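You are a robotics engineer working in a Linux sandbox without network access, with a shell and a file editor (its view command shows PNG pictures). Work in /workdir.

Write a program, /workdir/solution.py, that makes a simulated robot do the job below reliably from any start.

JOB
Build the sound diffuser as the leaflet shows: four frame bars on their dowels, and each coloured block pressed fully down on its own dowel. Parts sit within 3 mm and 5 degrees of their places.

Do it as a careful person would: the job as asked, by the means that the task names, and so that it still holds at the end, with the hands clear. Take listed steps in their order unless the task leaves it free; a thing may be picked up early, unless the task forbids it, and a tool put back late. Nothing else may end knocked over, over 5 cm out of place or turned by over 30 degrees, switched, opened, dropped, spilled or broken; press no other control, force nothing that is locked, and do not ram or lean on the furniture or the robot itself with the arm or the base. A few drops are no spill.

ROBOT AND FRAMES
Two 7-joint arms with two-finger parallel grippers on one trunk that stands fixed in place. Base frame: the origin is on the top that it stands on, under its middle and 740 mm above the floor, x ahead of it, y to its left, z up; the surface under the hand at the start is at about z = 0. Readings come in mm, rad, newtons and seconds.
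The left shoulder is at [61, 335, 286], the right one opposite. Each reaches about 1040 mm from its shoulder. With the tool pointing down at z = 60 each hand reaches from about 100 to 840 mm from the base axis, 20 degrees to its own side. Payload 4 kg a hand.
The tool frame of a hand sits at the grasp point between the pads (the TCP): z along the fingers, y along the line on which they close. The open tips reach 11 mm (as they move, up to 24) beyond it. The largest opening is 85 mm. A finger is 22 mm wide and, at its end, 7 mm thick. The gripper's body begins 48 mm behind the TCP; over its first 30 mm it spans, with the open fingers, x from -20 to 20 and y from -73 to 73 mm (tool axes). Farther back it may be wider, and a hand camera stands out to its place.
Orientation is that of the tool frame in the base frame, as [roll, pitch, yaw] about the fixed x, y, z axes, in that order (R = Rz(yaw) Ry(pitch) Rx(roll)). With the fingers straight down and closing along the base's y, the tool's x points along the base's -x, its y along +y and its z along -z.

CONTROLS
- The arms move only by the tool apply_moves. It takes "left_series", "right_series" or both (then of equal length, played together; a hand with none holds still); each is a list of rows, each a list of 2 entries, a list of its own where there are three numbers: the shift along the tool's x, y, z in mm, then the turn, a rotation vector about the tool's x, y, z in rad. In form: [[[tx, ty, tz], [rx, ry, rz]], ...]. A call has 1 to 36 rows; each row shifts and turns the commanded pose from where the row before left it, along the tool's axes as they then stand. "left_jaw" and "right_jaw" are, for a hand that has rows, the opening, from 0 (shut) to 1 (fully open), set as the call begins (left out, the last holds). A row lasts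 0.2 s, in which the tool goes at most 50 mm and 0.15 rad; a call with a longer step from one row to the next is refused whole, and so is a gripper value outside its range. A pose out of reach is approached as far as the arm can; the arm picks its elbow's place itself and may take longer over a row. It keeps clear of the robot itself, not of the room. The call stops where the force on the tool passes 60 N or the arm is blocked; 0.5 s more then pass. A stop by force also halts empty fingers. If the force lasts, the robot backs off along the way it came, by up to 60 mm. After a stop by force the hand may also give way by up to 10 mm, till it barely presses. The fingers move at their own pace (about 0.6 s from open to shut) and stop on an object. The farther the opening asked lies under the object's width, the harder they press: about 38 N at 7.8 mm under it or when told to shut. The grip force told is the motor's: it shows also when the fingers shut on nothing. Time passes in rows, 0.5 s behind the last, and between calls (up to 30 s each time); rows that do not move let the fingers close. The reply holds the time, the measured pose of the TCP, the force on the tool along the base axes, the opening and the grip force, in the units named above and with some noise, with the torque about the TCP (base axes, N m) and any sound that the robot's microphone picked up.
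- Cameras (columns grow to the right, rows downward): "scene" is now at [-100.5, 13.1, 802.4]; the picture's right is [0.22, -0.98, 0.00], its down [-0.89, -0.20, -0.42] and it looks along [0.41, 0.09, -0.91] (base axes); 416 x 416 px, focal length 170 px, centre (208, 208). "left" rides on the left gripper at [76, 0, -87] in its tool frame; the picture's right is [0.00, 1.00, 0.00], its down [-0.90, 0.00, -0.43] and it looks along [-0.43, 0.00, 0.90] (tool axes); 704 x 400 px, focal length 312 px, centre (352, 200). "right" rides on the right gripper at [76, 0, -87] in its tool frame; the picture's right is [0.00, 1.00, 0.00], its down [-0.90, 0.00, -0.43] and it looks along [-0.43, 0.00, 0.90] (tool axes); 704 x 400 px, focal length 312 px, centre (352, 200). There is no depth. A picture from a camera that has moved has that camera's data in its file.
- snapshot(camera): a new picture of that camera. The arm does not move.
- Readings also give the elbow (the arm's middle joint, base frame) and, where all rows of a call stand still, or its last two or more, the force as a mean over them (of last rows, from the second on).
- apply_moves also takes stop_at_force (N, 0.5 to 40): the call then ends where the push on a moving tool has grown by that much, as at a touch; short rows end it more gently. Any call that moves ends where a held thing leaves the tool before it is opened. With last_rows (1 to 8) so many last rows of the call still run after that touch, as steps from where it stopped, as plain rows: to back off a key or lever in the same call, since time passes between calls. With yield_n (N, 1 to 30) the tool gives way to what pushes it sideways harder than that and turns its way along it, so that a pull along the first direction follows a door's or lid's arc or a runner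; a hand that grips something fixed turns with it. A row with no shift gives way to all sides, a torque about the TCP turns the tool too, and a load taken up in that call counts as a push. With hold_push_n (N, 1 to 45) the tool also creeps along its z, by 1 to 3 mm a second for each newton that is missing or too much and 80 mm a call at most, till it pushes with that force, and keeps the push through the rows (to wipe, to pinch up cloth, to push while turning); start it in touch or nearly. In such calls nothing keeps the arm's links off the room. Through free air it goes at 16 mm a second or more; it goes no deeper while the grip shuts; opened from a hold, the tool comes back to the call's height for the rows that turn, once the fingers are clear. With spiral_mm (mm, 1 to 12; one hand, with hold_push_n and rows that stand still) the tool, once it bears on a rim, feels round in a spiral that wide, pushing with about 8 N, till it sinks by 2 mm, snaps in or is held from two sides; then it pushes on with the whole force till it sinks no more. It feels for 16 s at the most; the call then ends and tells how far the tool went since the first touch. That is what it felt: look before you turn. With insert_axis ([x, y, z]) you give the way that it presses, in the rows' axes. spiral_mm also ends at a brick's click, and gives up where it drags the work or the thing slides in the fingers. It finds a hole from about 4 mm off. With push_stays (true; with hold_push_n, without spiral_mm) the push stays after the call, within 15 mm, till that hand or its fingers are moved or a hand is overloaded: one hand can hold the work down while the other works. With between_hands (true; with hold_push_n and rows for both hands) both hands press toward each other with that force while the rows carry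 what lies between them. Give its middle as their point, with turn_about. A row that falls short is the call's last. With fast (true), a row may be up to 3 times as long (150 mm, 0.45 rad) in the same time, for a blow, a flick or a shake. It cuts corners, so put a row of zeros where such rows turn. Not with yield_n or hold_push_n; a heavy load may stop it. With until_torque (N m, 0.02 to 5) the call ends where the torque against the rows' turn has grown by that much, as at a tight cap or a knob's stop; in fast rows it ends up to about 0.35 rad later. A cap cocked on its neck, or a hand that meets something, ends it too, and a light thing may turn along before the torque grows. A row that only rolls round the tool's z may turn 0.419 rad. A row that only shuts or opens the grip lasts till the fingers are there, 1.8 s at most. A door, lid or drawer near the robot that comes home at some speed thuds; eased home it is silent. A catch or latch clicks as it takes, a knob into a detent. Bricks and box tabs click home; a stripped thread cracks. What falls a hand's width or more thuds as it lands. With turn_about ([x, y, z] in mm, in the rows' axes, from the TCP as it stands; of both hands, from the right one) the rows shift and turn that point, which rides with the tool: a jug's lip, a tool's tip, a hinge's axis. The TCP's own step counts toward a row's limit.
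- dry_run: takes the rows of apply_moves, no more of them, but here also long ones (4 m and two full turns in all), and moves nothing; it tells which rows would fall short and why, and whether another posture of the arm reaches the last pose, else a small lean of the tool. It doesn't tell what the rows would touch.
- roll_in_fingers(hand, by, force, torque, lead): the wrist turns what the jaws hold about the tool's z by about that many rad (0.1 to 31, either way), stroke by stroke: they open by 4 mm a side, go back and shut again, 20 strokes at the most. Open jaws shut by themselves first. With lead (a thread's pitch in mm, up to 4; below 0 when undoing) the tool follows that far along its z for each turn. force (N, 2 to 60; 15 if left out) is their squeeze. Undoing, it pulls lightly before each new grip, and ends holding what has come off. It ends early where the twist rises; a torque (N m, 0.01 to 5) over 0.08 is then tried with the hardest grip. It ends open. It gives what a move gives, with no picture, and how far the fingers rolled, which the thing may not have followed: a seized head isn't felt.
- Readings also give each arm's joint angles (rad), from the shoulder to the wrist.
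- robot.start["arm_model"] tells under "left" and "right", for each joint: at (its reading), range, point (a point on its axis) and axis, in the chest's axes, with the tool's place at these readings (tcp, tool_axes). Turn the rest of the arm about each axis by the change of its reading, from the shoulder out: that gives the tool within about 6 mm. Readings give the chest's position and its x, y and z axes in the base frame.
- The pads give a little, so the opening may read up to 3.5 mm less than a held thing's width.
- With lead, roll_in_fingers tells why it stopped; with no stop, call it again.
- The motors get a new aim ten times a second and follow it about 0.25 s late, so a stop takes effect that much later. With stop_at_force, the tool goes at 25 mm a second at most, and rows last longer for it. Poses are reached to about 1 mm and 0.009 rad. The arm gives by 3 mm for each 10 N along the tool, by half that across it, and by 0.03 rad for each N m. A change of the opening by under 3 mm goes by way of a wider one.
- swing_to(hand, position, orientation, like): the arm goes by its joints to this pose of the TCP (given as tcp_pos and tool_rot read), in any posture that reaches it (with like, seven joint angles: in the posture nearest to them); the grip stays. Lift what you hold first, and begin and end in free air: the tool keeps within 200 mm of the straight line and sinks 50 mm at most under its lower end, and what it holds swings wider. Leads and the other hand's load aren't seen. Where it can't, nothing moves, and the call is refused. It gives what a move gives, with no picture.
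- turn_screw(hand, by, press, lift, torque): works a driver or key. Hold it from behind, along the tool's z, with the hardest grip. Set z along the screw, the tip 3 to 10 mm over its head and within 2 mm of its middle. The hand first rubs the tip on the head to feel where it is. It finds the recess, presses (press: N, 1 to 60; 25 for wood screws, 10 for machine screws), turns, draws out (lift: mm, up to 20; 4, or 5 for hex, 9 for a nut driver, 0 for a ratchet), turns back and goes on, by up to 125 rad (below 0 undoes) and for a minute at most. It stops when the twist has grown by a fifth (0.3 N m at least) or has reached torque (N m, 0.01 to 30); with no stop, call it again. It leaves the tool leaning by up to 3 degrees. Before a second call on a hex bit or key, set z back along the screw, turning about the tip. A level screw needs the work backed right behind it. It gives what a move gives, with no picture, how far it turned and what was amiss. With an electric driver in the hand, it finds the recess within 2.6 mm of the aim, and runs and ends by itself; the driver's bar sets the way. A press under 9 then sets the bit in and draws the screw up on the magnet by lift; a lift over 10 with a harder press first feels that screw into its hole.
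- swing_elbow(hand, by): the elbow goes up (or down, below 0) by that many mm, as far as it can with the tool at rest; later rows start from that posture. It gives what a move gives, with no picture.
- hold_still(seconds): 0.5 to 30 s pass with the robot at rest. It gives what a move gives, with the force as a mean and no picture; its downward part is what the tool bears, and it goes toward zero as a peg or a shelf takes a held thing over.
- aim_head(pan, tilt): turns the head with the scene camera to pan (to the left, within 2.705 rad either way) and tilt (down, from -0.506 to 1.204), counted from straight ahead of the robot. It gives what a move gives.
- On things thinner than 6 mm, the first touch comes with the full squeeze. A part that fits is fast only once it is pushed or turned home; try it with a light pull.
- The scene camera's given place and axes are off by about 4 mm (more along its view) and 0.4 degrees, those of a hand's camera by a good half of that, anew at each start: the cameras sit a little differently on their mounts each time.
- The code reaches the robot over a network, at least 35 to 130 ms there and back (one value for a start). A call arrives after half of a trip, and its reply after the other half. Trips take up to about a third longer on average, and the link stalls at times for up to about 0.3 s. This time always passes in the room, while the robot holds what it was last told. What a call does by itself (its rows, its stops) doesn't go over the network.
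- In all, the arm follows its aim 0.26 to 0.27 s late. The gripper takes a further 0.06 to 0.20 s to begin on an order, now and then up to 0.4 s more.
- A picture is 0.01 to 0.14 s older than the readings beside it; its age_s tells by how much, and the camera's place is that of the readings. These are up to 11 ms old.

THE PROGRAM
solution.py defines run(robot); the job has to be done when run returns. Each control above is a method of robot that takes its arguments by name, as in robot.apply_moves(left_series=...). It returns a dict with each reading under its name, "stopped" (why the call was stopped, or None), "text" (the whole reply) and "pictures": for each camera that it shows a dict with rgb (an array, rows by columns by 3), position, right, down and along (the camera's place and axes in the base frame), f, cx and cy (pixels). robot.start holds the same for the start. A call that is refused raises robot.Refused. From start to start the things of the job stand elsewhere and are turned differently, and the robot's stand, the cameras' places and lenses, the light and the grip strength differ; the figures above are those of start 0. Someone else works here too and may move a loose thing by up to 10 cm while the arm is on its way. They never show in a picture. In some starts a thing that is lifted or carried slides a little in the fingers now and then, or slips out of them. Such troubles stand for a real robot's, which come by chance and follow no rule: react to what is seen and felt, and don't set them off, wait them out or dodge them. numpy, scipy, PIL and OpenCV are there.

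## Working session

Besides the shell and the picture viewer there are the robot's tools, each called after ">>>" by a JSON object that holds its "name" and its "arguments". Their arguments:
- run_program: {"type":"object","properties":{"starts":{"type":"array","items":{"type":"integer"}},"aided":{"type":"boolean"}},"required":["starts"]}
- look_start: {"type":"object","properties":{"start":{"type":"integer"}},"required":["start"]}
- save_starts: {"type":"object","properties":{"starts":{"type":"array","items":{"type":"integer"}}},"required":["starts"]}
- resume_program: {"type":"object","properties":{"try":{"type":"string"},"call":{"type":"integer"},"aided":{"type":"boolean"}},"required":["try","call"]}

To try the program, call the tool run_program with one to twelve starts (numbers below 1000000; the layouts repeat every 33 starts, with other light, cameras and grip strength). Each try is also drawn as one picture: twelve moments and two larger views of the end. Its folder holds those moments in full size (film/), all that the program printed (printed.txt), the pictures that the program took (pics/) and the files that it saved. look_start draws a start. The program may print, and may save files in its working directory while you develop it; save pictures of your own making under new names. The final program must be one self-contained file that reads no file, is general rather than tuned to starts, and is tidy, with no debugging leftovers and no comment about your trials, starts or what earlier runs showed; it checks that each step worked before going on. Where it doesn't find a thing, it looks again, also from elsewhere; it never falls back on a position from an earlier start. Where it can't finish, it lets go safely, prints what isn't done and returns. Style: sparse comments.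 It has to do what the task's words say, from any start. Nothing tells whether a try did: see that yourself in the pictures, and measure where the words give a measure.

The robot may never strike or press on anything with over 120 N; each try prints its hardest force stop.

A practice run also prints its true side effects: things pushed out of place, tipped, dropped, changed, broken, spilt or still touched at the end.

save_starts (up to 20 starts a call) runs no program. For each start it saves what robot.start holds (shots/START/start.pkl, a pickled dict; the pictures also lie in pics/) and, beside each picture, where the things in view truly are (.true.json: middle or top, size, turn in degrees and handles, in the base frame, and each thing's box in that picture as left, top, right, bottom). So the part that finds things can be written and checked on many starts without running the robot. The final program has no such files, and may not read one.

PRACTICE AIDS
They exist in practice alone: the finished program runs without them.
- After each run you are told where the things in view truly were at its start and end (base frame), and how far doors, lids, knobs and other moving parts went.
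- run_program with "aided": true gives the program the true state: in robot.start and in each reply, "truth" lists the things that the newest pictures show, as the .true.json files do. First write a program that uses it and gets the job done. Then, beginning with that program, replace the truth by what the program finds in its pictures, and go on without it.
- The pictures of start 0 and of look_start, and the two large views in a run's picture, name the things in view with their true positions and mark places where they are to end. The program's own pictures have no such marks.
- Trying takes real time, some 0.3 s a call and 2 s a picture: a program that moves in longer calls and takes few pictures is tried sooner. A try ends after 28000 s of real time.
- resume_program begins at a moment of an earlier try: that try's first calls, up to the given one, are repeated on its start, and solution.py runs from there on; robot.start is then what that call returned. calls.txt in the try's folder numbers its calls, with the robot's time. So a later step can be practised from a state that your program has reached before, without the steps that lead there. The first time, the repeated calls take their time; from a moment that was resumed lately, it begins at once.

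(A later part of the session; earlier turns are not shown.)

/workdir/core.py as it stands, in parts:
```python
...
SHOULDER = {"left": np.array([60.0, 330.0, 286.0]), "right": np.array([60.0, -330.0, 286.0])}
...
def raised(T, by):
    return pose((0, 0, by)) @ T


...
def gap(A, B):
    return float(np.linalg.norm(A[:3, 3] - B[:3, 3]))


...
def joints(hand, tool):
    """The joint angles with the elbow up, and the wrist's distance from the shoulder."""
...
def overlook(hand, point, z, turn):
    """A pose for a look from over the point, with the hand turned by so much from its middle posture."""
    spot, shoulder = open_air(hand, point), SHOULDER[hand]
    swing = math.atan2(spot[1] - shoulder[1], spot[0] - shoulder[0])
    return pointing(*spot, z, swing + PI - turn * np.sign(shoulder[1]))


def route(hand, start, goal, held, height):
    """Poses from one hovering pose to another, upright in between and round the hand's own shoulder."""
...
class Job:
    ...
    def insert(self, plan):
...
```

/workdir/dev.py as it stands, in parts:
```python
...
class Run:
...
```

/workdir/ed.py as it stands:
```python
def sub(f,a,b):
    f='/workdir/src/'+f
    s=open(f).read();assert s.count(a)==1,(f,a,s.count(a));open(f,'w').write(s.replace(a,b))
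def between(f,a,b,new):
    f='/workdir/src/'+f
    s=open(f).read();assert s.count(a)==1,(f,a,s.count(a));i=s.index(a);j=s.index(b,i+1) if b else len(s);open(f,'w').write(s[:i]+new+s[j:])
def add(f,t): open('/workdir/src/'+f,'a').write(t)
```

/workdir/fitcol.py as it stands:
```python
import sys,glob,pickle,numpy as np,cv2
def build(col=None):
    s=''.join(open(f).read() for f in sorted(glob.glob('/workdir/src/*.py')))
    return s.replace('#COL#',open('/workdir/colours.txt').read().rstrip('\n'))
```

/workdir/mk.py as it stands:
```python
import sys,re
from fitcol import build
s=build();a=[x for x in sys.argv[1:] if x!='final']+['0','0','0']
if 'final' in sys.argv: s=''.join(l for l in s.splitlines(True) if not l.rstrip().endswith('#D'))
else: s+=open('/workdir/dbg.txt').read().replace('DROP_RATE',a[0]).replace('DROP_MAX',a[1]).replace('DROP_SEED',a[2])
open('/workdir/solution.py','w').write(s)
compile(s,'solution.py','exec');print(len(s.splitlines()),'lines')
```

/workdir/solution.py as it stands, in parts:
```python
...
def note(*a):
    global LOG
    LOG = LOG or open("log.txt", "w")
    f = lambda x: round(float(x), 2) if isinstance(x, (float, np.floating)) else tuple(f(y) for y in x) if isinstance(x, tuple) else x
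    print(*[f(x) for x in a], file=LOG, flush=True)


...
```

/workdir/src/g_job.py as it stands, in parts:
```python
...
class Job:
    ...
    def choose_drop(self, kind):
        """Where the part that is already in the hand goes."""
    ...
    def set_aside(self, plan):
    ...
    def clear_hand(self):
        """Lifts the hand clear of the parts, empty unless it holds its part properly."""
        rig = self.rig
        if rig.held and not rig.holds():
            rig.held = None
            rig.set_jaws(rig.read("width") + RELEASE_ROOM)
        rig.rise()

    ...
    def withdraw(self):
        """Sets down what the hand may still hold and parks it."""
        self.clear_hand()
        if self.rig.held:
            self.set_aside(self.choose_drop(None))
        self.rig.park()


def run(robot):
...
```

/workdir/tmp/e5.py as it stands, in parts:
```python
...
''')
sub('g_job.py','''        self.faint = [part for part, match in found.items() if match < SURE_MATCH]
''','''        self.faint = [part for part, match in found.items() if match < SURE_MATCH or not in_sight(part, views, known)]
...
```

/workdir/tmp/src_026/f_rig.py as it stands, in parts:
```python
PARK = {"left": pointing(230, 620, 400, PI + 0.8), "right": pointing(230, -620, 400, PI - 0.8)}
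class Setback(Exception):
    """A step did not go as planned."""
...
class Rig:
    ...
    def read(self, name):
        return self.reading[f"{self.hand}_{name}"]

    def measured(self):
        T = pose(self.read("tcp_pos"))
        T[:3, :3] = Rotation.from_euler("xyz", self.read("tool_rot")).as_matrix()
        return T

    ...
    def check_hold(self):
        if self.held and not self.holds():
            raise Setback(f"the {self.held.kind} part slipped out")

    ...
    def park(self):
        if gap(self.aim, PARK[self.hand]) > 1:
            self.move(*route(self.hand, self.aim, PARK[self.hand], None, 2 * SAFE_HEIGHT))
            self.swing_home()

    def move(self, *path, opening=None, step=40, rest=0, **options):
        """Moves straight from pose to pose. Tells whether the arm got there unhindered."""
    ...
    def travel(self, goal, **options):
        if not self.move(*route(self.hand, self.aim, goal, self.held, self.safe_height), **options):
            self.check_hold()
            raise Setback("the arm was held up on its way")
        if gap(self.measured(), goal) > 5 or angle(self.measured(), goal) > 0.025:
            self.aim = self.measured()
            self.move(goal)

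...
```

View /workdir/tmp/m.png

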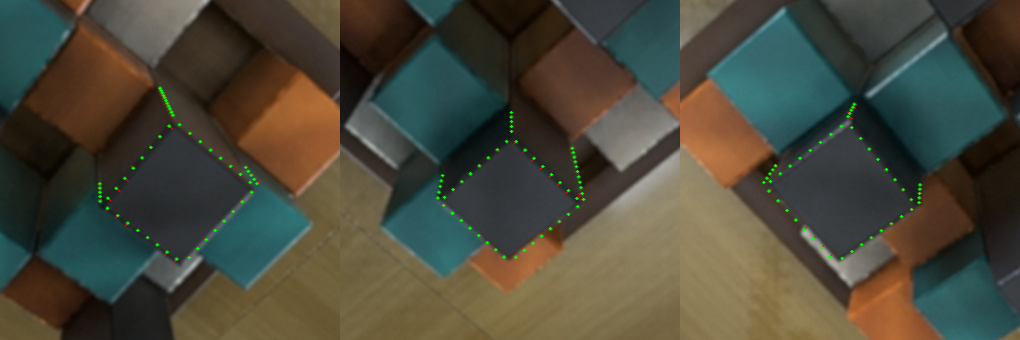

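```bash
cd /workdir && python mk.py 0.2 5 77
```

```text
1953 lines
```

>>> {"name": "run_program", "arguments": {"starts": [33,34,55,56,57,60]}}

```text
start 33: the program ran to its end; ended at 965 s after 578 calls; force stops 0; side effects: none; picture: runs/031_start33/film.png
truly, at the start (base frame, mm): diffuser back board middle [219.0, 79.0, 15.0], turned -88.0 degrees; frame bar middle [389.0, 366.0, 9.0], turned -179.0 degrees; frame bar middle [87.0, -141.0, 9.0], turned -74.0 degrees; frame bar middle [219.0, 422.0, 9.0], turned 166.0 degrees; frame bar middle [399.0, -231.0, 9.0], turned 2.0 degrees; white block middle [166.0, 238.0, 18.0], turned -93.0 degrees; white block middle [441.0, 32.0, 18.0], turned 12.0 degrees; white block middle [200.0, 322.0, 18.0], turned -11.0 degrees; orange block middle [274.0, -167.0, 30.0], turned -87.0 degrees; orange block middle [427.0, 429.0, 30.0], turned -167.0 degrees; orange block middle [309.0, -89.0, 30.0], turned -103.0 degrees; orange block middle [294.0, 305.0, 30.0], turned -93.0 degrees; teal block middle [387.0, -45.0, 43.0], turned 118.0 degrees; teal block middle [295.0, 242.0, 43.0], turned -113.0 degrees; teal block middle [368.0, 75.0, 43.0], turned 133.0 degrees; teal block middle [408.0, 208.0, 43.0], turned -155.0 degrees
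truly, at the end (base frame, mm): diffuser back board middle [219.0, 82.0, 15.0], turned -88.0 degrees; frame bar middle [303.0, 94.0, 29.0], turned 92.0 degrees; frame bar middle [134.0, 70.0, 29.0], turned -88.0 degrees; frame bar middle [231.0, -3.0, 29.0], turned -178.0 degrees; frame bar middle [207.0, 166.0, 29.0], turned 2.0 degrees; white block middle [236.0, 139.0, 38.0], turned 1.0 degrees; white block middle [163.0, 61.0, 38.0], turned -89.0 degrees; white block middle [277.0, 27.0, 38.0], turned -178.0 degrees; orange block middle [164.0, 24.0, 50.0], turned -88.0 degrees; orange block middle [201.0, 63.0, 50.0], turned -88.0 degrees; orange block middle [274.0, 102.0, 50.0], turned 91.0 degrees; orange block middle [161.0, 136.0, 50.0], turned -177.0 degrees; teal block middle [202.0, 25.0, 63.0], turned 2.0 degrees; teal block middle [237.0, 101.0, 63.0], turned 92.0 degrees; teal block middle [276.0, 65.0, 63.0], turned 92.0 degrees; teal block middle [198.0, 137.0, 63.0], turned 92.0 degrees
bar has slid too far in fingers; DROP orange orange slipped out; DROP black black slipped out; All parts are fitted.

start 34: the program ran to its end; ended at 1119 s after 663 calls; force stops 0; side effects: none; picture: runs/031_start34/film.png
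truly, at the start (base frame, mm): diffuser back board middle [329.0, 220.0, 15.0], turned -85.0 degrees; frame bar middle [322.0, 446.0, 9.0], turned 178.0 degrees; frame bar middle [339.0, -68.0, 9.0], turned 175.0 degrees; frame bar middle [274.0, 503.0, 9.0], turned -180.0 degrees; frame bar middle [307.0, -134.0, 9.0], turned 176.0 degrees; white block middle [187.0, 190.0, 18.0], turned 94.0 degrees; white block middle [487.0, 493.0, 18.0], turned -59.0 degrees; orange block middle [199.0, 16.0, 30.0], turned -18.0 degrees; orange block middle [161.0, 307.0, 30.0], turned 145.0 degrees; orange block middle [466.0, 16.0, 30.0], turned -26.0 degrees; orange block middle [432.0, 383.0, 30.0], turned -101.0 degrees; teal block middle [94.0, 190.0, 43.0], turned -109.0 degrees; teal block middle [195.0, 419.0, 43.0], turned 118.0 degrees; teal block middle [357.0, 69.0, 43.0], turned 51.0 degrees; teal block middle [398.0, 567.0, 43.0], turned 152.0 degrees; black block middle [465.0, -105.0, 55.0], turned -60.0 degrees
truly, at the end (base frame, mm): diffuser back board middle [330.0, 216.0, 15.0], turned -85.0 degrees; frame bar middle [414.0, 232.0, 29.0], turned 95.0 degrees; frame bar middle [346.0, 132.0, 29.0], turned -175.0 degrees; frame bar middle [314.0, 300.0, 29.0], turned -175.0 degrees; frame bar middle [246.0, 200.0, 29.0], turned -85.0 degrees; white block middle [391.0, 164.0, 38.0], turned 4.0 degrees; white block middle [276.0, 193.0, 38.0], turned 94.0 degrees; white block middle [344.0, 273.0, 38.0], turned -85.0 degrees; orange block middle [269.0, 267.0, 50.0], turned -85.0 degrees; orange block middle [279.0, 155.0, 50.0], turned 95.0 degrees; orange block middle [313.0, 196.0, 50.0], turned -175.0 degrees; orange block middle [385.0, 239.0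, 50.0], turned -176.0 degrees; teal block middle [388.0, 202.0, 63.0], turned -175.0 degrees; teal block middle [316.0, 158.0, 63.0], turned -175.0 degrees; teal block middle [307.0, 270.0, 63.0], turned 5.0 degrees; teal block middle [347.0, 236.0, 63.0], turned 5.0 degrees
DROP bar bar slipped out; DROP orange orange slipped out; DROP teal teal slipped out; All parts are fitted.

start 55: the program ran to its end; ended at 1009 s after 608 calls; force stops 0; side effects: none; picture: runs/031_start55/film.png
truly, at the start (base frame, mm): diffuser back board middle [316.0, -43.0, 15.0], turned -85.0 degrees; frame bar middle [274.0, 262.0, 9.0], turned 175.0 degrees; frame bar middle [123.0, -57.0, 9.0], turned 58.0 degrees; frame bar middle [333.0, 355.0, 9.0], turned 170.0 degrees; frame bar middle [237.0, -320.0, 9.0], turned -171.0 degrees; white block middle [130.0, 256.0, 18.0], turned 154.0 degrees; white block middle [164.0, -189.0, 18.0], turned 152.0 degrees; white block middle [129.0, 118.0, 18.0], turned 16.0 degrees; orange block middle [470.0, -161.0, 30.0], turned -168.0 degrees; orange block middle [281.0, 189.0, 30.0], turned 64.0 degrees; orange block middle [319.0, -241.0, 30.0], turned -86.0 degrees; orange block middle [261.0, 116.0, 30.0], turned -117.0 degrees; teal block middle [509.0, -270.0, 43.0], turned -173.0 degrees; teal block middle [444.0, 172.0, 43.0], turned 155.0 degrees; teal block middle [445.0, -334.0, 43.0], turned 62.0 degrees; teal block middle [475.0, 113.0, 43.0], turned 94.0 degrees
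truly, at the end (base frame, mm): diffuser back board middle [318.0, -42.0, 15.0], turned -85.0 degrees; frame bar middle [302.0, 41.0, 29.0], turned -175.0 degrees; frame bar middle [235.0, -59.0, 29.0], turned 95.0 degrees; frame bar middle [402.0, -26.0, 29.0], turned 95.0 degrees; frame bar middle [333.0, -126.0, 29.0], turned -175.0 degrees; white block middle [263.0, -66.0, 38.0], turned -175.0 degrees; white block middle [379.0, -94.0, 38.0], turned 5.0 degrees; white block middle [332.0, 15.0, 38.0], turned 5.0 degrees; orange block middle [372.0, -19.0, 50.0], turned -176.0 degrees; orange block middle [266.0, -103.0, 50.0], turned 5.0 degrees; orange block middle [301.0, -63.0, 50.0], turned -86.0 degrees; orange block middle [257.0, 9.0, 50.0], turned -86.0 degrees; teal block middle [335.0, -22.0, 63.0], turned 95.0 degrees; teal block middle [375.0, -56.0, 63.0], turned 95.0 degrees; teal block middle [304.0, -100.0, 63.0], turned 5.0 degrees; teal block middle [295.0, 12.0, 63.0], turned 5.0 degrees
DROP white white slipped out; DROP orange orange slipped out; All parts are fitted.

start 56: the program ran to its end; ended at 828 s after 416 calls; force stops 0; side effects: none; picture: runs/031_start56/film.png
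truly, at the start (base frame, mm): diffuser back board middle [333.0, 105.0, 15.0], turned -90.0 degrees; frame bar middle [281.0, 318.0, 9.0], turned -176.0 degrees; frame bar middle [378.0, -193.0, 9.0], turned -178.0 degrees; frame bar middle [308.0, 391.0, 9.0], turned -177.0 degrees; frame bar middle [253.0, -238.0, 9.0], turned 180.0 degrees; white block middle [120.0, 175.0, 18.0], turned -139.0 degrees; white block middle [475.0, 118.0, 18.0], turned 48.0 degrees; white block middle [211.0, 244.0, 18.0], turned 29.0 degrees; orange block middle [297.0, -131.0, 30.0], turned 18.0 degrees; orange block middle [278.0, -65.0, 30.0], turned 174.0 degrees; orange block middle [328.0, 246.0, 30.0], turned -46.0 degrees; teal block middle [69.0, -127.0, 43.0], turned -21.0 degrees; teal block middle [471.0, 189.0, 43.0], turned -120.0 degrees; teal block middle [507.0, -205.0, 43.0], turned 164.0 degrees; teal block middle [409.0, 272.0, 43.0], turned 179.0 degrees; black block middle [198.0, 26.0, 55.0], turned 54.0 degrees
truly, at the end (base frame, mm): diffuser back board middle [333.0, 105.0, 15.0], turned -90.0 degrees; frame bar middle [418.0, 114.0, 29.0], turned -90.0 degrees; frame bar middle [248.0, 97.0, 29.0], turned -90.0 degrees; frame bar middle [324.0, 190.0, 29.0], turned 180.0 degrees; frame bar middle [342.0, 21.0, 29.0], turned 0.0 degrees; white block middle [266.0, 372.0, 18.0], turned 90.0 degrees; white block middle [352.0, 161.0, 38.0], turned 89.0 degrees; white block middle [211.0, 244.0, 18.0], turned 29.0 degrees; orange block middle [297.0, -131.0, 30.0], turned 18.0 degrees; orange block middle [278.0, -65.0, 30.0], turned 174.0 degrees; orange block middle [328.0, 246.0, 30.0], turned -46.0 degrees; teal block middle [69.0, -127.0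, 43.0], turned -21.0 degrees; teal block middle [471.0, 189.0, 43.0], turned -120.0 degrees; teal block middle [507.0, -205.0, 43.0], turned 164.0 degrees; teal block middle [409.0, 272.0, 43.0], turned 179.0 degrees; black block middle [198.0, 26.0, 55.0], turned 54.0 degrees
DROP white white slipped out; white is not where it was; arm was held up on its way; arm was held up on its way; arm was held up on its way; arm was held up on its way; arm was held up on its way; arm was held up on its way; arm was held up on its way; arm was held up on its way; arm was held up on its way; arm was held up on its way; arm was held up on its way; arm was held up on its way; arm was held up on its way; arm was held up on its way; arm was held up on its way; arm was held up on its way; arm was held up on its way; arm was held up on its way; arm was held up on its way; arm was held up on its way; arm was held up on its way; arm was held up on its way; arm was held up on its way; arm was held up on its way; arm was held up on its way; arm was held up on its way; arm was held up on its way; arm was held up on its way; arm was held up on its way; arm was held up on its way; arm was held up on its way; arm was held up on its way; arm was held up on its way; arm was held up on its way; arm was held up on its way; arm was held up on its way; arm was held up on its way; arm was held up on its way; Traceback (most recent call last):
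  File "solution.py", line 1881, in run
    stage()
    ~~~~~^^
  File "solution.py", line 1866, in build
    raise trouble or Setback("no headway was made")
  File "solution.py", line 1853, in build
    bench.look_again(rig.tool[:3, 3])
    ~~~~~~~~~~~~~~~~^^^^^^^^^^^^^^^^^
  File "solution.py", line 1351, in look_again
    for views in self.looks(point):
                 ~~~~~~~~~~^^^^^^^
  File "solution.py", line 1339, in looks
    yield rig.look_round(point)
          ~~~~~~~~~~~~~~^^^^^^^
  File "solution.py", line 1238, in look_round
    return [self.look_from(overlook(self.hand, point, z, turn)) for z, turn in zip(heights, turns)]
            ~~~~~~~~~~~~~~^^^^^^^^^^^^^^^^^^^^^^^^^^^^^^^^^^^^^
  File "solution.py", line 1231, in look_from
    self.travel(goal, opening=None if self.held else 85)
    ~~~~~~~~~~~^^^^^^^^^^^^^^^^^^^^^^^^^^^^^^^^^^^^^^^^^
  File "solution.py", line 1952, in dropping
    travel(goal, **options)
    ~~~~~~^^^^^^^^^^^^^^^^^
  File "solution.py", line 1200, in travel
    raise Setback("the arm was held up on its way")
<run_path>.Setback: the arm was held up on its way
Stopped: the arm was held up on its way
Not fitted: white, white, orange, orange, orange, orange, teal, teal, teal, teal, black, black, black

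start 57: the program ran to its end; ended at 1141 s after 679 calls; force stops 0; side effects: none; picture: runs/031_start57/film.png
truly, at the start (base frame, mm): diffuser back board middle [325.0, 190.0, 15.0], turned -90.0 degrees; frame bar middle [320.0, 462.0, 9.0], turned -180.0 degrees; frame bar middle [161.0, -86.0, 9.0], turned 80.0 degrees; frame bar middle [248.0, 517.0, 9.0], turned -170.0 degrees; frame bar middle [367.0, -100.0, 9.0], turned 164.0 degrees; white block middle [454.0, 540.0, 18.0], turned 163.0 degrees; white block middle [237.0, -93.0, 18.0], turned -16.0 degrees; white block middle [404.0, 406.0, 18.0], turned 171.0 degrees; orange block middle [459.0, 61.0, 30.0], turned 31.0 degrees; orange block middle [478.0, 455.0, 30.0], turned 31.0 degrees; orange block middle [175.0, 239.0, 30.0], turned 114.0 degrees; orange block middle [460.0, 298.0, 30.0], turned -89.0 degrees; teal block middle [185.0, 74.0, 43.0], turned 148.0 degrees; teal block middle [200.0, 379.0, 43.0], turned 45.0 degrees; teal block middle [337.0, -16.0, 43.0], turned 120.0 degrees; teal block middle [466.0, 376.0, 43.0], turned 98.0 degrees
truly, at the end (base frame, mm): diffuser back board middle [325.0, 190.0, 15.0], turned -90.0 degrees; frame bar middle [333.0, 105.0, 29.0], turned 180.0 degrees; frame bar middle [410.0, 199.0, 29.0], turned -90.0 degrees; frame bar middle [317.0, 275.0, 29.0], turned 180.0 degrees; frame bar middle [240.0, 182.0, 29.0], turned -90.0 degrees; white block middle [269.0, 172.0, 38.0], turned 90.0 degrees; white block middle [344.0, 246.0, 38.0], turned 90.0 degrees; white block middle [381.0, 133.0, 38.0], turned 89.0 degrees; orange block middle [382.0, 208.0, 50.0], turned 0.0 degrees; orange block middle [269.0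, 247.0, 50.0], turned -90.0 degrees; orange block middle [306.0, 171.0, 50.0], turned 90.0 degrees; orange block middle [268.0, 134.0, 50.0], turned -91.0 degrees; teal block middle [344.0, 208.0, 63.0], turned 180.0 degrees; teal block middle [306.0, 134.0, 63.0], turned -91.0 degrees; teal block middle [307.0, 246.0, 63.0], turned 180.0 degrees; teal block middle [381.0, 171.0, 63.0], turned 89.0 degrees
bar slipped out; DROP white white slipped out; fingers did not close on white; DROP teal teal slipped out; DROP black black slipped out; All parts are fitted.

start 60: the program ran to its end; ended at 1445 s after 810 calls; force stops 0; side effects: none; picture: runs/031_start60/film.png
truly, at the start (base frame, mm): diffuser back board middle [325.0, -10.0, 15.0], turned -90.0 degrees; frame bar middle [113.0, 200.0, 9.0], turned -50.0 degrees; frame bar middle [154.0, -249.0, 9.0], turned 4.0 degrees; frame bar middle [425.0, 350.0, 9.0], turned -13.0 degrees; frame bar middle [234.0, -316.0, 9.0], turned -173.0 degrees; white block middle [290.0, 248.0, 18.0], turned -100.0 degrees; white block middle [488.0, -260.0, 18.0], turned -90.0 degrees; white block middle [463.0, 75.0, 18.0], turned 92.0 degrees; orange block middle [158.0, -132.0, 30.0], turned 179.0 degrees; orange block middle [150.0, 63.0, 30.0], turned 112.0 degrees; orange block middle [388.0, -204.0, 30.0], turned 144.0 degrees; orange block middle [377.0, 154.0, 30.0], turned 77.0 degrees; teal block middle [91.0, -128.0, 43.0], turned -112.0 degrees; teal block middle [213.0, 351.0, 43.0], turned -85.0 degrees; teal block middle [486.0, -135.0, 43.0], turned 72.0 degrees; teal block middle [303.0, 150.0, 43.0], turned -125.0 degrees
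truly, at the end (base frame, mm): diffuser back board middle [325.0, -8.0, 15.0], turned -90.0 degrees; frame bar middle [240.0, -17.0, 29.0], turned 90.0 degrees; frame bar middle [316.0, 76.0, 29.0], turned 0.0 degrees; frame bar middle [334.0, -93.0, 29.0], turned 180.0 degrees; frame bar middle [409.0, 1.0, 29.0], turned -90.0 degrees; white block middle [269.0, -27.0, 38.0], turned 179.0 degrees; white block middle [344.0, 48.0, 38.0], turned -91.0 degrees; white block middle [381.0, -65.0, 38.0], turned -1.0 degrees; orange block middle [269.0, -65.0, 50.0], turned 179.0 degrees; orange block middle [306.0, -27.0, 50.0], turned 0.0 degrees; orange block middle [269.0, 48.0, 50.0], turned 0.0 degrees; orange block middle [381.0, 10.0, 50.0], turned -90.0 degrees; teal block middle [344.0, 10.0, 63.0], turned 90.0 degrees; teal block middle [381.0, -27.0, 63.0], turned -90.0 degrees; teal block middle [306.0, -65.0, 63.0], turned 90.0 degrees; teal block middle [306.0, 48.0, 63.0], turned 90.0 degrees
DROP white white slipped out; DROP orange orange slipped out; orange is not where it was; orange slipped out; DROP teal teal slipped out; DROP teal teal slipped out; DROP black black slipped out; black slipped out; All parts are fitted.
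```

```bash
cd /workdir; n=$(grep -n "held up" runs/031_start56/log.txt | head -1 | cut -d: -f1); sed -n "$((n-28)),$((n+10))p" runs/031_start56/log.txt | sed 's/  */ /g' | cut -c1-260; tail -5 runs/031_start56/log.txt | cut -c1-300;  grep -n "" runs/031_start56/calls.txt | sed -n '330,336p' | cut -c1-300
```

```text
 holes white [ 0.75 -0.58 0.58 0.33 -0.33 -0.75] [0.04 0. 0.04 0.04 0.01 0.66] [0. 1.82 0. 0. 0.3 1.29]
PLAN white right [391. 97. 51.] None [265. 356. 18.] 3.1 (0.45, -0.51) (-1.57, 0.42) [ 2.74 0. 18.64] 16.0 
 mv 369.5 r [375.8 113.5 174.9] e [-0.1 -0.7 -1.2] [-4. 1. -1.] F [0.4, 0.6, 0.3] w 52.5 q3 -1.14 
 pic 43
 part [-0.49 -1.14 -0.35] 1.01 0.85
 mv 370.8 r [375.7 112.1 110.1] e [-1.1 -0.6 -1.4] [-0. 2. -0.] F [-0.6, 0.2, 0.3] w 52.5 q3 -1.08 
 pic 44
 part [1.35 1.34 0.22] 0.49 0.99
 mv 371.7 r [378.2 111.2 101.7] e [-0.5 -0.7 -1. ] [-2. 3. -1.] F [-0.3, 0.8, 0.3] w 52.5 q3 -1.07 
 mv 373.7 r [383.2 101. 68.5] e [-0.8 0.6 -1. ] [-2. 6. -1.] F [-0.1, 0.3, -0.2] w 52.5 q3 -1.03 
 mv 375.5 r [383.2 101. 68.5] e [-0.5 -0. -0.9] [-2. 3. -0.] F [0.5, -0.5, 0.3] w 36.1 q3 -1.02 
 mv 376.7 r [381. 105.5 82.6] e [-0.4 -0.4 -0.3] [-2. 6. -1.] F [-0.4, 0.7, -0.4] w 36.1 q3 -1.05 
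 mv 378.3 r [374.4 119. 188.6] e [ 0.2 -0.6 -0.3] [-2. 6. -1.] F [0.7, 0.6, 0.3] w 36.1 q3 -1.16 
 mv 384.5 r [265. 345.9 175.9] e [ 0. -0.7 -2.4] [-4. 3. 4.] F [-0.9, 0.2, -0.5] w 36.1 q3 -0.99 
 pic 45
 held [ 3.37 -0.81 -10.81] [ -0.04 -19.91 0. ] 0.56 0.93 SLIP
 mv 388.1 r [265.8 344.8 55.2] e [-0.7 -0.7 -1.3] [-2. 4. -0.] F [-0.4, -0.4, -0.6] w 36.1 q3 -0.04 
 mv 390.5 r [265.8 344.8 0.2] e [-0.1 0.1 35.2] [-2. 4. -0.] F [0.7, -0.5, 1.3] w 36.1 q3 -0.01 stopped in row 9 (right hand): the force on the tool changed by as much as 
 mv 392.1 r [265.8 344.8 35.4] e [-1.2 -0.3 0.1] [-2. 4. -0.] F [0.3, -0.7, -0.4] w 41.8 q3 -0.01 
 mv 394.5 r [265.8 344.8 165.9] e [-0.5 0.1 0.2] [-2. 5. 0.] F [-0.5, 0.0, 0.2] w 41.8 q3 0.01 
 pic 46
 part [0.31 0.04 0. ] 0.21 0.17
SETBACK the white part is not where it was
 mv 399.1 r [243. 262.4 290. ] e [ 0.8 -0.1 -0.6] [ 2. -0. -6.] F [1.4, 0.6, 0.1] w 85.3 q3 0.5 
 pic 47
 mv 403.4 r [243. 262.4 290. ] e [0. 0.3 0.5] [-1. 2. -4.] F [-0.4, -0.3, -0.5] w 85.3 q3 0.83 
 pic 48
 mv 405.5 r [243. 262.4 290. ] e [-0.2 -2.5 -1. ] [ -1. -2. 1331.] F [0.2, -0.8, -0.7] w 85.3 q3 1.82 {'right hand out of reach, approached as far as the arm can': 'row 5 (row 5: joint 6, 7 at its end (1 is at the shoulder); '}
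SETBACK the arm was held up on its way
 mv 409.9 r [242.5 259.7 290. ] e [0.6 0.5 0.5] [7. 7. 3.] F [-0.2, 0.0, -0.3] w 85.3 q3 1.28 
 pic 49
 mv 414.2 r [242.5 259.7 290. ] e [0.5 0.8 0.5] [ 4. 0. -4.] F [0.1, 0.1, 0.0] w 85.3 q3 1.44 
 pic 50
 mv 416.3 r [242.5 259.7 290. ] e [ 0.5 -0.2 0.1] [ 7. -2. 1323.] F [0.4, 0.0, -0.4] w 85.3 q3 1.82 {'right hand out of reach, approached as far as the arm can': 'row 5 (row 5: joint 6, 7 at its end (1 is at the shoulder); '}
SETBACK the arm was held up on its way
 mv 420.7 r [242.6 259.4 290. ] e [0.3 0.6 0.7] [2. 2. 1.] F [-0.1, -0.8, -0.5] w 85.3 q3 1.27 
 pic 51
 mv 424.9 r [242.6 259.4 290. ] e [ 0.2 -0. 0.1] [-1. 2. -1.] F [0.4, -0.6, -0.2] w 85.3 q3 1.43 
 pic 52
      mv 803.9 r [246.  205.6 290. ] e [ 0.7 -0.6  0.7] [ 4.  0. -6.] F [0.5, 0.2, -0.6] w 85.3 q3 1.49  
    pic 122
      mv 806.2 r [246.  205.6 290. ] e [ 0.4 -1.   0. ] [   4.   -4. 1120.] F [0.3, -0.2, -0.7] w 85.3 q3 1.89  {'right hand out of reach, approached as far as the arm can': 'row 7 (row 7: joint 6, 7 at its end (1 is at the shoulder); '}
SETBACK the arm was held up on its way
      mv 807.0 r [ 230. -620.  400.] e [  16.9  822.4 -101.2] [   4.   -5. 1456.] F [-0.4, 0.4, 0.3] w 85.3 q3 1.89  {'right hand out of reach, approached as far as the arm can': 'row 1 (row 1: joint 6, 7 at its end (1 is at the shoulder); '}
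330:330 625.1 s apply_moves
331:331 625.1 s snapshot
332:332 629.4 s apply_moves
333:333 629.4 s snapshot
334:334 631.4 s apply_moves
335:335 635.8 s apply_moves
336:336 635.9 s snapshot
```

View /workdir/runs/031_start56/film/11_828s.png

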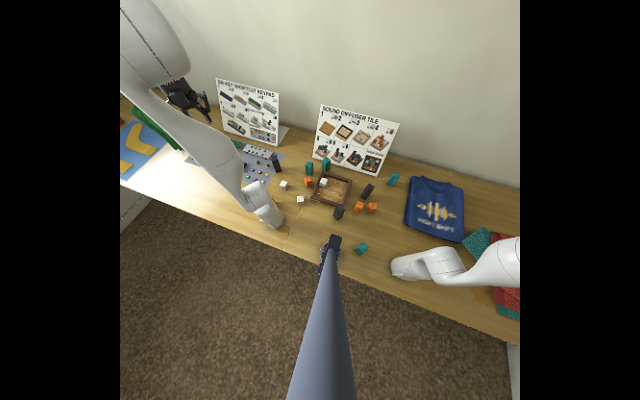

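```bash
cd /workdir && cat > tmp/t44.py <<'EOF'
import glob,re,numpy as np
for d in sorted(glob.glob('runs/0[123]*/log.txt')):
    if int(d[5:8])<16: continue
    q={'l':[],'r':[]};oor=0;ban=0
    for l in open(d):
        m=re.match(r'      mv \S+ (\w) .* q3 (\S+)',l)
        if m:q[m[1]].append(float(m[2]))
        oor+='out of reach' in l;ban+='BANNED' in l
    if not q['l'] or not q['r']:continue
    mx=[max(q[h][12:] or [0]) for h in 'lr'];mn=[min(q[h][12:] or [0]) for h in 'lr']
    if oor or ban or max(mx)>0.7 or min(mn)<-1.7: print(d[5:-8],'max',mx,'min',mn,'oor',oor,'ban',ban)
EOF
python tmp/t44.py; python - <<'EOF'
import sys;sys.path.insert(0,'/workdir')
from dev import *
R=Run('031_start56')
for i in (44,45,46,47,48,49,50):
    v=R[i];print(i,np.array(v.reading['right_joint angles']),np.array(joints('right',v.tool)[0]),v.reading['right_elbow'])
print(R.D['model']['right']['range'])
EOF
grep -n "" runs/031_start56/calls.txt | grep -E " (39[0-9]|40[0-9])\.[0-9] s"
```

```text
016_start16 max [0.62, 0.77] min [-1.13, -1.4] oor 0 ban 0
017_start19 max [1.29, 1.06] min [-1.47, -1.71] oor 0 ban 0
017_start20 max [0.2, 0.16] min [-1.86, -1.86] oor 0 ban 1
017_start21 max [0.07, 0.58] min [-1.78, -0.83] oor 0 ban 0
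018_start27 max [0.45, 0.97] min [-1.34, -1.14] oor 0 ban 0
018_start29 max [0.36, 0.44] min [-1.69, -1.29] oor 0 ban 1
019_start31 max [0.84, 0.3] min [-0.96, -1.2] oor 0 ban 0
019_start36 max [0.73, 0.54] min [-1.07, -1.25] oor 0 ban 0
019_start41 max [0.48, 0.14] min [-1.53, -1.38] oor 1 ban 1
020_start39 max [1.08, 0.36] min [-0.59, -0.99] oor 0 ban 0
020_start43 max [0.26, 0.5] min [-1.2, -1.05] oor 0 ban 1
020_start44 max [0.61, 0.42] min [-0.95, -1.85] oor 0 ban 0
021_start47 max [0.12, 0.62] min [-1.41, -1.09] oor 0 ban 1
021_start50 max [0.52, 1.31] min [-1.32, -1.46] oor 0 ban 0
022_start12 max [0.81, 0.64] min [-1.57, -1.21] oor 0 ban 0
022_start32 max [0.72, 0.91] min [-1.23, -1.75] oor 0 ban 0
022_start5 max [0.4, 0.94] min [-1.89, -1.06] oor 0 ban 0
022_start7 max [0.39, 0.51] min [-1.96, -1.3] oor 0 ban 0
025_start10 max [0.41, 0.56] min [-1.96, -0.82] oor 0 ban 2
025_start13 max [0.78, 0.45] min [-1.71, -1.23] oor 0 ban 2
025_start25 max [0.15, 0.44] min [-1.34, -1.76] oor 0 ban 0
025_start6 max [0.72, 0.31] min [-1.01, -0.94] oor 0 ban 0
026_start0 max [0.8, 1.43] min [-1.2, -0.71] oor 0 ban 0
026_start17 max [0.53, 0.39] min [-1.84, -1.25] oor 0 ban 0
026_start21 max [0.3, 0.43] min [-1.8, -1.67] oor 0 ban 0
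026_start4 max [0.43, 0.87] min [-1.64, -1.52] oor 0 ban 0
030_start21 max [0.36, 0.51] min [-1.62, -1.27] oor 0 ban 1
031_start33 max [0.51, 0.57] min [-1.74, -1.55] oor 0 ban 1
031_start56 max [0.29, 1.89] min [-0.84, -1.4] oor 39 ban 0
031_start57 max [0.17, 0.46] min [-1.88, -1.23] oor 0 ban 0
44 [ 0.67  1.03 -1.08  1.68  1.47  1.46  1.47] [1.26 0.71 0.   1.7  0.83 0.8  1.8 ] [347.8, -114.5, 506.0]
45 [ 0.8   1.   -0.99  1.17  0.86  0.94 -0.15] [ 1.21  0.79  0.    1.19 -0.21  0.78  0.48] [309.1, -83.2, 518.4]
46 [ 1.15  0.71  0.01  1.61  1.86 -0.31 -1.56] [ 1.15  0.71  0.    1.61 -1.27  0.31  1.56] [175.9, -79.0, 605.0]
47 [ 1.43  0.83  0.5   0.69  2.78 -1.68 -1.29] [ 1.27  0.82  0.    0.68 -0.    1.65  1.7 ] [112.0, -20.1, 569.0]
48 [ 1.51  0.88  0.83  0.69  2.53 -1.74 -2.9 ] [ 1.27  0.82  0.    0.67 -0.    1.66 -0.  ] [85.2, -2.8, 553.3]
49 [ 1.61  0.96  1.28  0.72  2.17 -1.84 -1.06] [ 1.27  0.8   0.    0.7  -0.01  1.64  1.71] [57.2, 21.9, 519.3]
50 [ 1.63  1.01  1.44  0.72  2.05 -1.9  -2.74] [ 1.27  0.81  0.    0.69 -0.    1.64 -0.  ] [50.5, 28.9, 502.3]
[[-3.05433, 3.05433], [-2.19911, 2.19911], [-3.05433, 3.05433], [0.03491, 2.53073], [-3.05433, 3.05433], [-2.04204, 2.04204], [-3.05433, 3.05433]]
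221:221 390.5 s apply_moves
222:222 392.1 s apply_moves
223:223 394.5 s apply_moves
224:224 394.6 s snapshot
225:225 399.1 s apply_moves
226:226 399.1 s snapshot
227:227 403.4 s apply_moves
228:228 403.4 s snapshot
229:229 405.5 s apply_moves
230:230 409.9 s apply_moves
231:231 409.9 s snapshot
```

```bash
cd /workdir && cat > tmp/e6.py <<'EOF'
import sys; sys.path.insert(0,'/workdir')
from ed import *
between('f_rig.py',"    def swing_home(self):","    def park(self):",'''    def swing(self, goal):
        """Goes by the joints to this pose, in the arm's usual posture. Tells whether the robot found a way."""
        try:
            self.reading = self.robot.swing_to(
                hand=self.hand, position=goal[:3, 3].tolist(), like=[float(q) for q in joints(self.hand, goal)[0]],
                orientation=Rotation.from_matrix(goal[:3, :3]).as_euler("xyz").tolist())
        except self.robot.Refused as why:  #D
            note("SWING REFUSED", why)  #D
            return False  #D
        except self.robot.Refused:
            return False
        self.aim = self.measured() if self.reading["stopped"] else goal
        note("SWING", self.hand, self.read("joint angles"), self.reading["stopped"])  #D
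        return not self.reading["stopped"]

    def swing_home(self):
        if not self.swing(PARK[self.hand]):
            self.travel(PARK[self.hand])

    def unwind(self):
        """Brings an arm whose wrist has flipped or run out of travel back to its usual posture, high up."""
        self.move(raised(self.aim, max(0, 2 * self.safe_height - self.aim[2, 3])))
        for spot in (self.aim[:3, 3], SHOULDER[self.hand] + (330, 0, 0)):
            if self.swing(overlook(self.hand, spot, 400, 0)):
                break

    def use(self, hand):
        if hand != self.hand:
            self.park()
            self.hand, self.aim = hand, PARK[hand]
        elif self.read("joint angles")[5] < 0:
            self.unwind()

''')
between('f_rig.py',"    def travel(self, goal, **options):","        if gap(self.measured(), goal) > 5",'''    def travel(self, goal, **options):
        for _ in range(2):
            if self.move(*route(self.hand, self.aim, goal, self.held, self.safe_height), **options):
                break
            self.check_hold()
            self.unwind()
        else:
            raise Setback("the arm was held up on its way")
''')
EOF
python tmp/e6.py;  python mkres.py 031_start56 46 'b.look_again(rig.tool[:3,3]); b.filled = list(b.filled); globals().__setitem__("PATIENCE", 0)'
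```

```text
1974 lines
```

>>> {"name": "resume_program", "arguments": {"try": "031_start56", "call": 224}}

```text
start 56: the program ran to its end; ended at 435 s after 12 calls; force stops 0; side effects: none; picture: runs/032_start56/film.png
truly, at the start (base frame, mm): diffuser back board middle [333.0, 105.0, 15.0], turned -90.0 degrees; frame bar middle [281.0, 318.0, 9.0], turned -176.0 degrees; frame bar middle [378.0, -193.0, 9.0], turned -178.0 degrees; frame bar middle [308.0, 391.0, 9.0], turned -177.0 degrees; frame bar middle [253.0, -238.0, 9.0], turned 180.0 degrees; white block middle [120.0, 175.0, 18.0], turned -139.0 degrees; white block middle [475.0, 118.0, 18.0], turned 48.0 degrees; white block middle [211.0, 244.0, 18.0], turned 29.0 degrees; orange block middle [297.0, -131.0, 30.0], turned 18.0 degrees; orange block middle [278.0, -65.0, 30.0], turned 174.0 degrees; orange block middle [328.0, 246.0, 30.0], turned -46.0 degrees; teal block middle [69.0, -127.0, 43.0], turned -21.0 degrees; teal block middle [471.0, 189.0, 43.0], turned -120.0 degrees; teal block middle [507.0, -205.0, 43.0], turned 164.0 degrees; teal block middle [409.0, 272.0, 43.0], turned 179.0 degrees; black block middle [198.0, 26.0, 55.0], turned 54.0 degrees
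truly, at the end (base frame, mm): diffuser back board middle [333.0, 105.0, 15.0], turned -90.0 degrees; frame bar middle [418.0, 114.0, 29.0], turned -90.0 degrees; frame bar middle [248.0, 97.0, 29.0], turned -90.0 degrees; frame bar middle [324.0, 190.0, 29.0], turned 180.0 degrees; frame bar middle [342.0, 21.0, 29.0], turned 0.0 degrees; white block middle [266.0, 372.0, 18.0], turned 90.0 degrees; white block middle [352.0, 161.0, 38.0], turned 89.0 degrees; white block middle [211.0, 244.0, 18.0], turned 29.0 degrees; orange block middle [297.0, -131.0, 30.0], turned 18.0 degrees; orange block middle [278.0, -65.0, 30.0], turned 174.0 degrees; orange block middle [328.0, 246.0, 30.0], turned -46.0 degrees; teal block middle [69.0, -127.0, 43.0], turned -21.0 degrees; teal block middle [471.0, 189.0, 43.0], turned -120.0 degrees; teal block middle [507.0, -205.0, 43.0], turned 164.0 degrees; teal block middle [409.0, 272.0, 43.0], turned 179.0 degrees; black block middle [198.0, 26.0, 55.0], turned 54.0 degrees
Traceback (most recent call last):
  File "solution.py", line 1902, in run
    stage()
    ~~~~~^^
  File "solution.py", line 1887, in build
    raise trouble or Setback("no headway was made")
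<run_path>.Setback: no headway was made
Stopped: no headway was made
Not fitted: white, white, orange, orange, orange, orange, teal, teal, teal, teal, black, black, black
```

```bash
cd /workdir && sed 's/  */ /g' runs/032_start56/log.txt | cut -c1-230; cat runs/032_start56/calls.txt | tail -12
```

```text
 pic 0
 mv 399.1 r [243. 262.4 290. ] e [ 0.7 -0.6 -0.3] [ 5. -4. -0.] F [-0.4, 0.7, 0.5] w 85.2 q3 0.54 
 pic 1
 mv 403.4 r [243. 262.4 290. ] e [-0.2 -0.7 -0.8] [-1. 2. -1.] F [-0.1, -0.2, -0.3] w 85.2 q3 0.82 
 pic 2
 mv 405.7 r [243. 262.4 290. ] e [ 0.4 -2.1 -1.2] [ 3. -5. 1328.] F [-0.1, -0.8, 0.0] w 85.2 q3 1.82 {'right hand out of reach, approached as far as the arm can': 'row 5 (row 5: joint 6, 7 at its end (1 is at the shoulder); '}
SWING REFUSED it found no way there; nothing moved
SWING right [0.119, 0.031, 0.129, 1.529, -0.003, 1.58, 0.01] None
 mv 423.5 r [243. 262.4 290. ] e [-0.1 -0.5 -0.1] [-1. 1. 3.] F [-0.1, -0.2, 0.0] w 85.2 q3 -0.04 
 pic 3
update board [332.32 105.87] -90.0 0.87 1008
gone white [264.55 357.16 18. ] 0.23
refound [('white', array([265., 373., 18.]), array([ 0., -0., 1.]), np.float64(0.74))] {'white': 1}
 mv 432.1 r [ 230. -620. 400.] e [ 2. -0.6 1.3] [ 3. -3. 2.] F [0.3, 0.3, 0.6] w 85.2 q3 0.55 
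SWING right [-0.953, 0.047, 0.099, 1.511, -0.009, 1.583, 0.255] None
224 394.6 s snapshot
225 394.6 s snapshot
226 399.1 s apply_moves
227 399.2 s snapshot
228 403.4 s apply_moves
229 403.5 s snapshot
230 405.7 s apply_moves
231 418.7 s swing_to
232 423.5 s apply_moves
233 423.6 s snapshot
234 432.1 s apply_moves
235 435.0 s swing_to
```

```bash
cd /workdir && cp -r src tmp/src_032 && python mk.py final && awk 'length>120{print FILENAME": "FNR": "length}' solution.py; grep -nE "note\(|trace\(|keep\(|inject|dump|#D|open\(|pickle|traceback" solution.py; grep -n "#" solution.py; python -m pyflakes solution.py 2>&1 | head; python - <<'EOF'
import ast,re
s=open('/workdir/solution.py').read();t=ast.parse(s)
names=[]
for n in ast.walk(t):
    if isinstance(n,(ast.FunctionDef,ast.ClassDef)):names.append(n.name)
for n in t.body:
    if isinstance(n,ast.Assign):
        for x in ast.walk(n.targets[0]):
            if isinstance(x,ast.Name):names.append(x.id)
for n in ast.walk(t):
    if isinstance(n,ast.Attribute) and isinstance(n.ctx,ast.Store):names.append(n.attr)
for n in sorted(set(names)):
    if len(re.findall(r'\b'+n+r'\b',s))<2:print('unused',n)
# unused locals
for f in ast.walk(t):
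    if isinstance(f,ast.FunctionDef):
        st={x.id for x in ast.walk(f) if isinstance(x,ast.Name) and isinstance(x.ctx,ast.Store)}|{a.arg for a in f.args.args}
        ld={x.id for x in ast.walk(f) if isinstance(x,ast.Name) and isinstance(x.ctx,ast.Load)}
        u=st-ld-{'_','self'}
        if u:print(f.name,u)
EOF
sed -n '/^def run/,$p' solution.py; sed -n '/    def build(self)/,/^def run/p' solution.py
```

```text
1878 lines
15:# The kit, in mm. PATTERN is the leaflet's view from above, with the board's label at the bottom.
29:# The robot, in mm.
219:# Colours as (log G, log G/B, log R/G) relative to the table's: mean, spreads, correlations (12, 13, 23).
1268:        self.faint, self.unsure, self.guessed = [], [], []  # Parts seen poorly; holes to be sought; holes not seen.
1415:        if view.eye[2] < 1.5 * part.top:  # A level view does not tell how far off a tall part stands.
python3.13: No module named pyflakes
def run(robot):
    job = Job(robot)
    for stage in (job.build, job.withdraw):
        try:
            stage()
        except Exception as why:
            print("Stopped:", why)
    left = [PLACES[i].kind for i in job.bench.open_places()]
    print("Not fitted: " + ", ".join(left) if left else "All parts are fitted.")
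    def build(self):
        """Works till all parts are seen to sit. Gives up once many moves in a row bring no progress."""
        rig, bench = self.rig, self.bench
        rig.begin()
        bench.survey()
        most, trouble = 0, None
        while self.idle < PATIENCE:
            try:
                if trouble:
                    trouble = None
                    self.clear_hand()
                    bench.look_again(rig.tool[:3, 3])
                if bench.open_places():
                    self.advance()
                else:
                    bench.inspect()
                    if not bench.open_places():
                        return
                    raise Setback("a part does not sit")
            except Setback as why:
                trouble = why
            most, self.idle = (len(bench.filled), 0) if len(bench.filled) > most else (most, self.idle + 1)
        raise trouble or Setback("no headway was made")

    def withdraw(self):
        """Sets down what the hand may still hold and parks it."""
        self.clear_hand()
        if self.rig.held:
            self.set_aside(self.choose_drop(None))
        self.rig.park()


def run(robot):
```

```bash
cd /workdir && cat > tmp/e7.py <<'EOF'
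import sys; sys.path.insert(0,'/workdir')
from ed import *
between('g_job.py',"            except Setback as why:\n                note(","                trouble = why",'''            except (Setback, ValueError) as why:
                note("SETBACK", why)  #D
                print("Looking again:", why)
''')
between('g_job.py',"    def withdraw(self):","def run(robot)",'''    def let_go(self):
        """Sets down what the hand may still hold."""
        self.clear_hand()
        if self.rig.held:
            self.set_aside(self.choose_drop(None))


''')
sub('g_job.py',"    for stage in (job.build, job.withdraw):","    for stage in (job.build, job.let_go, job.rig.park):")
sub('g_job.py','''        self.faint, self.unsure, self.guessed = [], [], []  # Parts seen poorly; holes to be sought; holes not seen.
''','''        self.faint = []  # Parts that were seen poorly.
        self.unsure, self.guessed = [], []  # Parts whose holes are still to be sought, or were sought in vain.
''')
EOF
python tmp/e7.py; python mk.py final; awk 'length>120{print FILENAME": "FNR": "length}' solution.py; grep -nE "note\(|trace\(|keep\(|inject|dump|#D|open\(|pickle|traceback" solution.py; sed -n '/    def build(self)/,$p' solution.py; sed -n '/    def swing(self/,/    def park/p' solution.py; md5sum solution.py
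```

```text
1879 lines
    def build(self):
        """Works till all parts are seen to sit. Gives up once many moves in a row bring no progress."""
        rig, bench = self.rig, self.bench
        rig.begin()
        bench.survey()
        most, trouble = 0, None
        while self.idle < PATIENCE:
            try:
                if trouble:
                    trouble = None
                    self.clear_hand()
                    bench.look_again(rig.tool[:3, 3])
                if bench.open_places():
                    self.advance()
                else:
                    bench.inspect()
                    if not bench.open_places():
                        return
                    raise Setback("a part does not sit")
            except (Setback, ValueError) as why:
                print("Looking again:", why)
                trouble = why
            most, self.idle = (len(bench.filled), 0) if len(bench.filled) > most else (most, self.idle + 1)
        raise trouble or Setback("no headway was made")

    def let_go(self):
        """Sets down what the hand may still hold."""
        self.clear_hand()
        if self.rig.held:
            self.set_aside(self.choose_drop(None))


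def run(robot):
    job = Job(robot)
    for stage in (job.build, job.let_go, job.rig.park):
        try:
            stage()
        except Exception as why:
            print("Stopped:", why)
    left = [PLACES[i].kind for i in job.bench.open_places()]
    print("Not fitted: " + ", ".join(left) if left else "All parts are fitted.")
    def swing(self, goal):
        """Goes by the joints to this pose, in the arm's usual posture. Tells whether the robot found a way."""
        try:
            self.reading = self.robot.swing_to(
                hand=self.hand, position=goal[:3, 3].tolist(), like=[float(q) for q in joints(self.hand, goal)[0]],
                orientation=Rotation.from_matrix(goal[:3, :3]).as_euler("xyz").tolist())
        except self.robot.Refused:
            return False
        self.aim = self.measured() if self.reading["stopped"] else goal
        return not self.reading["stopped"]

    def swing_home(self):
        if not self.swing(PARK[self.hand]):
            self.travel(PARK[self.hand])

    def unwind(self):
        """Brings an arm whose wrist has flipped or run out of travel back to its usual posture, high up."""
        self.move(raised(self.aim, max(0, 2 * self.safe_height - self.aim[2, 3])))
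        for spot in (self.aim[:3, 3], SHOULDER[self.hand] + (330, 0, 0)):
            if self.swing(overlook(self.hand, spot, 400, 0)):
                break

    def use(self, hand):
        if hand != self.hand:
            self.park()
            self.hand, self.aim = hand, PARK[hand]
        elif self.read("joint angles")[5] < 0:
            self.unwind()

    def park(self):
bc01ef1844a485613ff0b61b3d077392  solution.py
```

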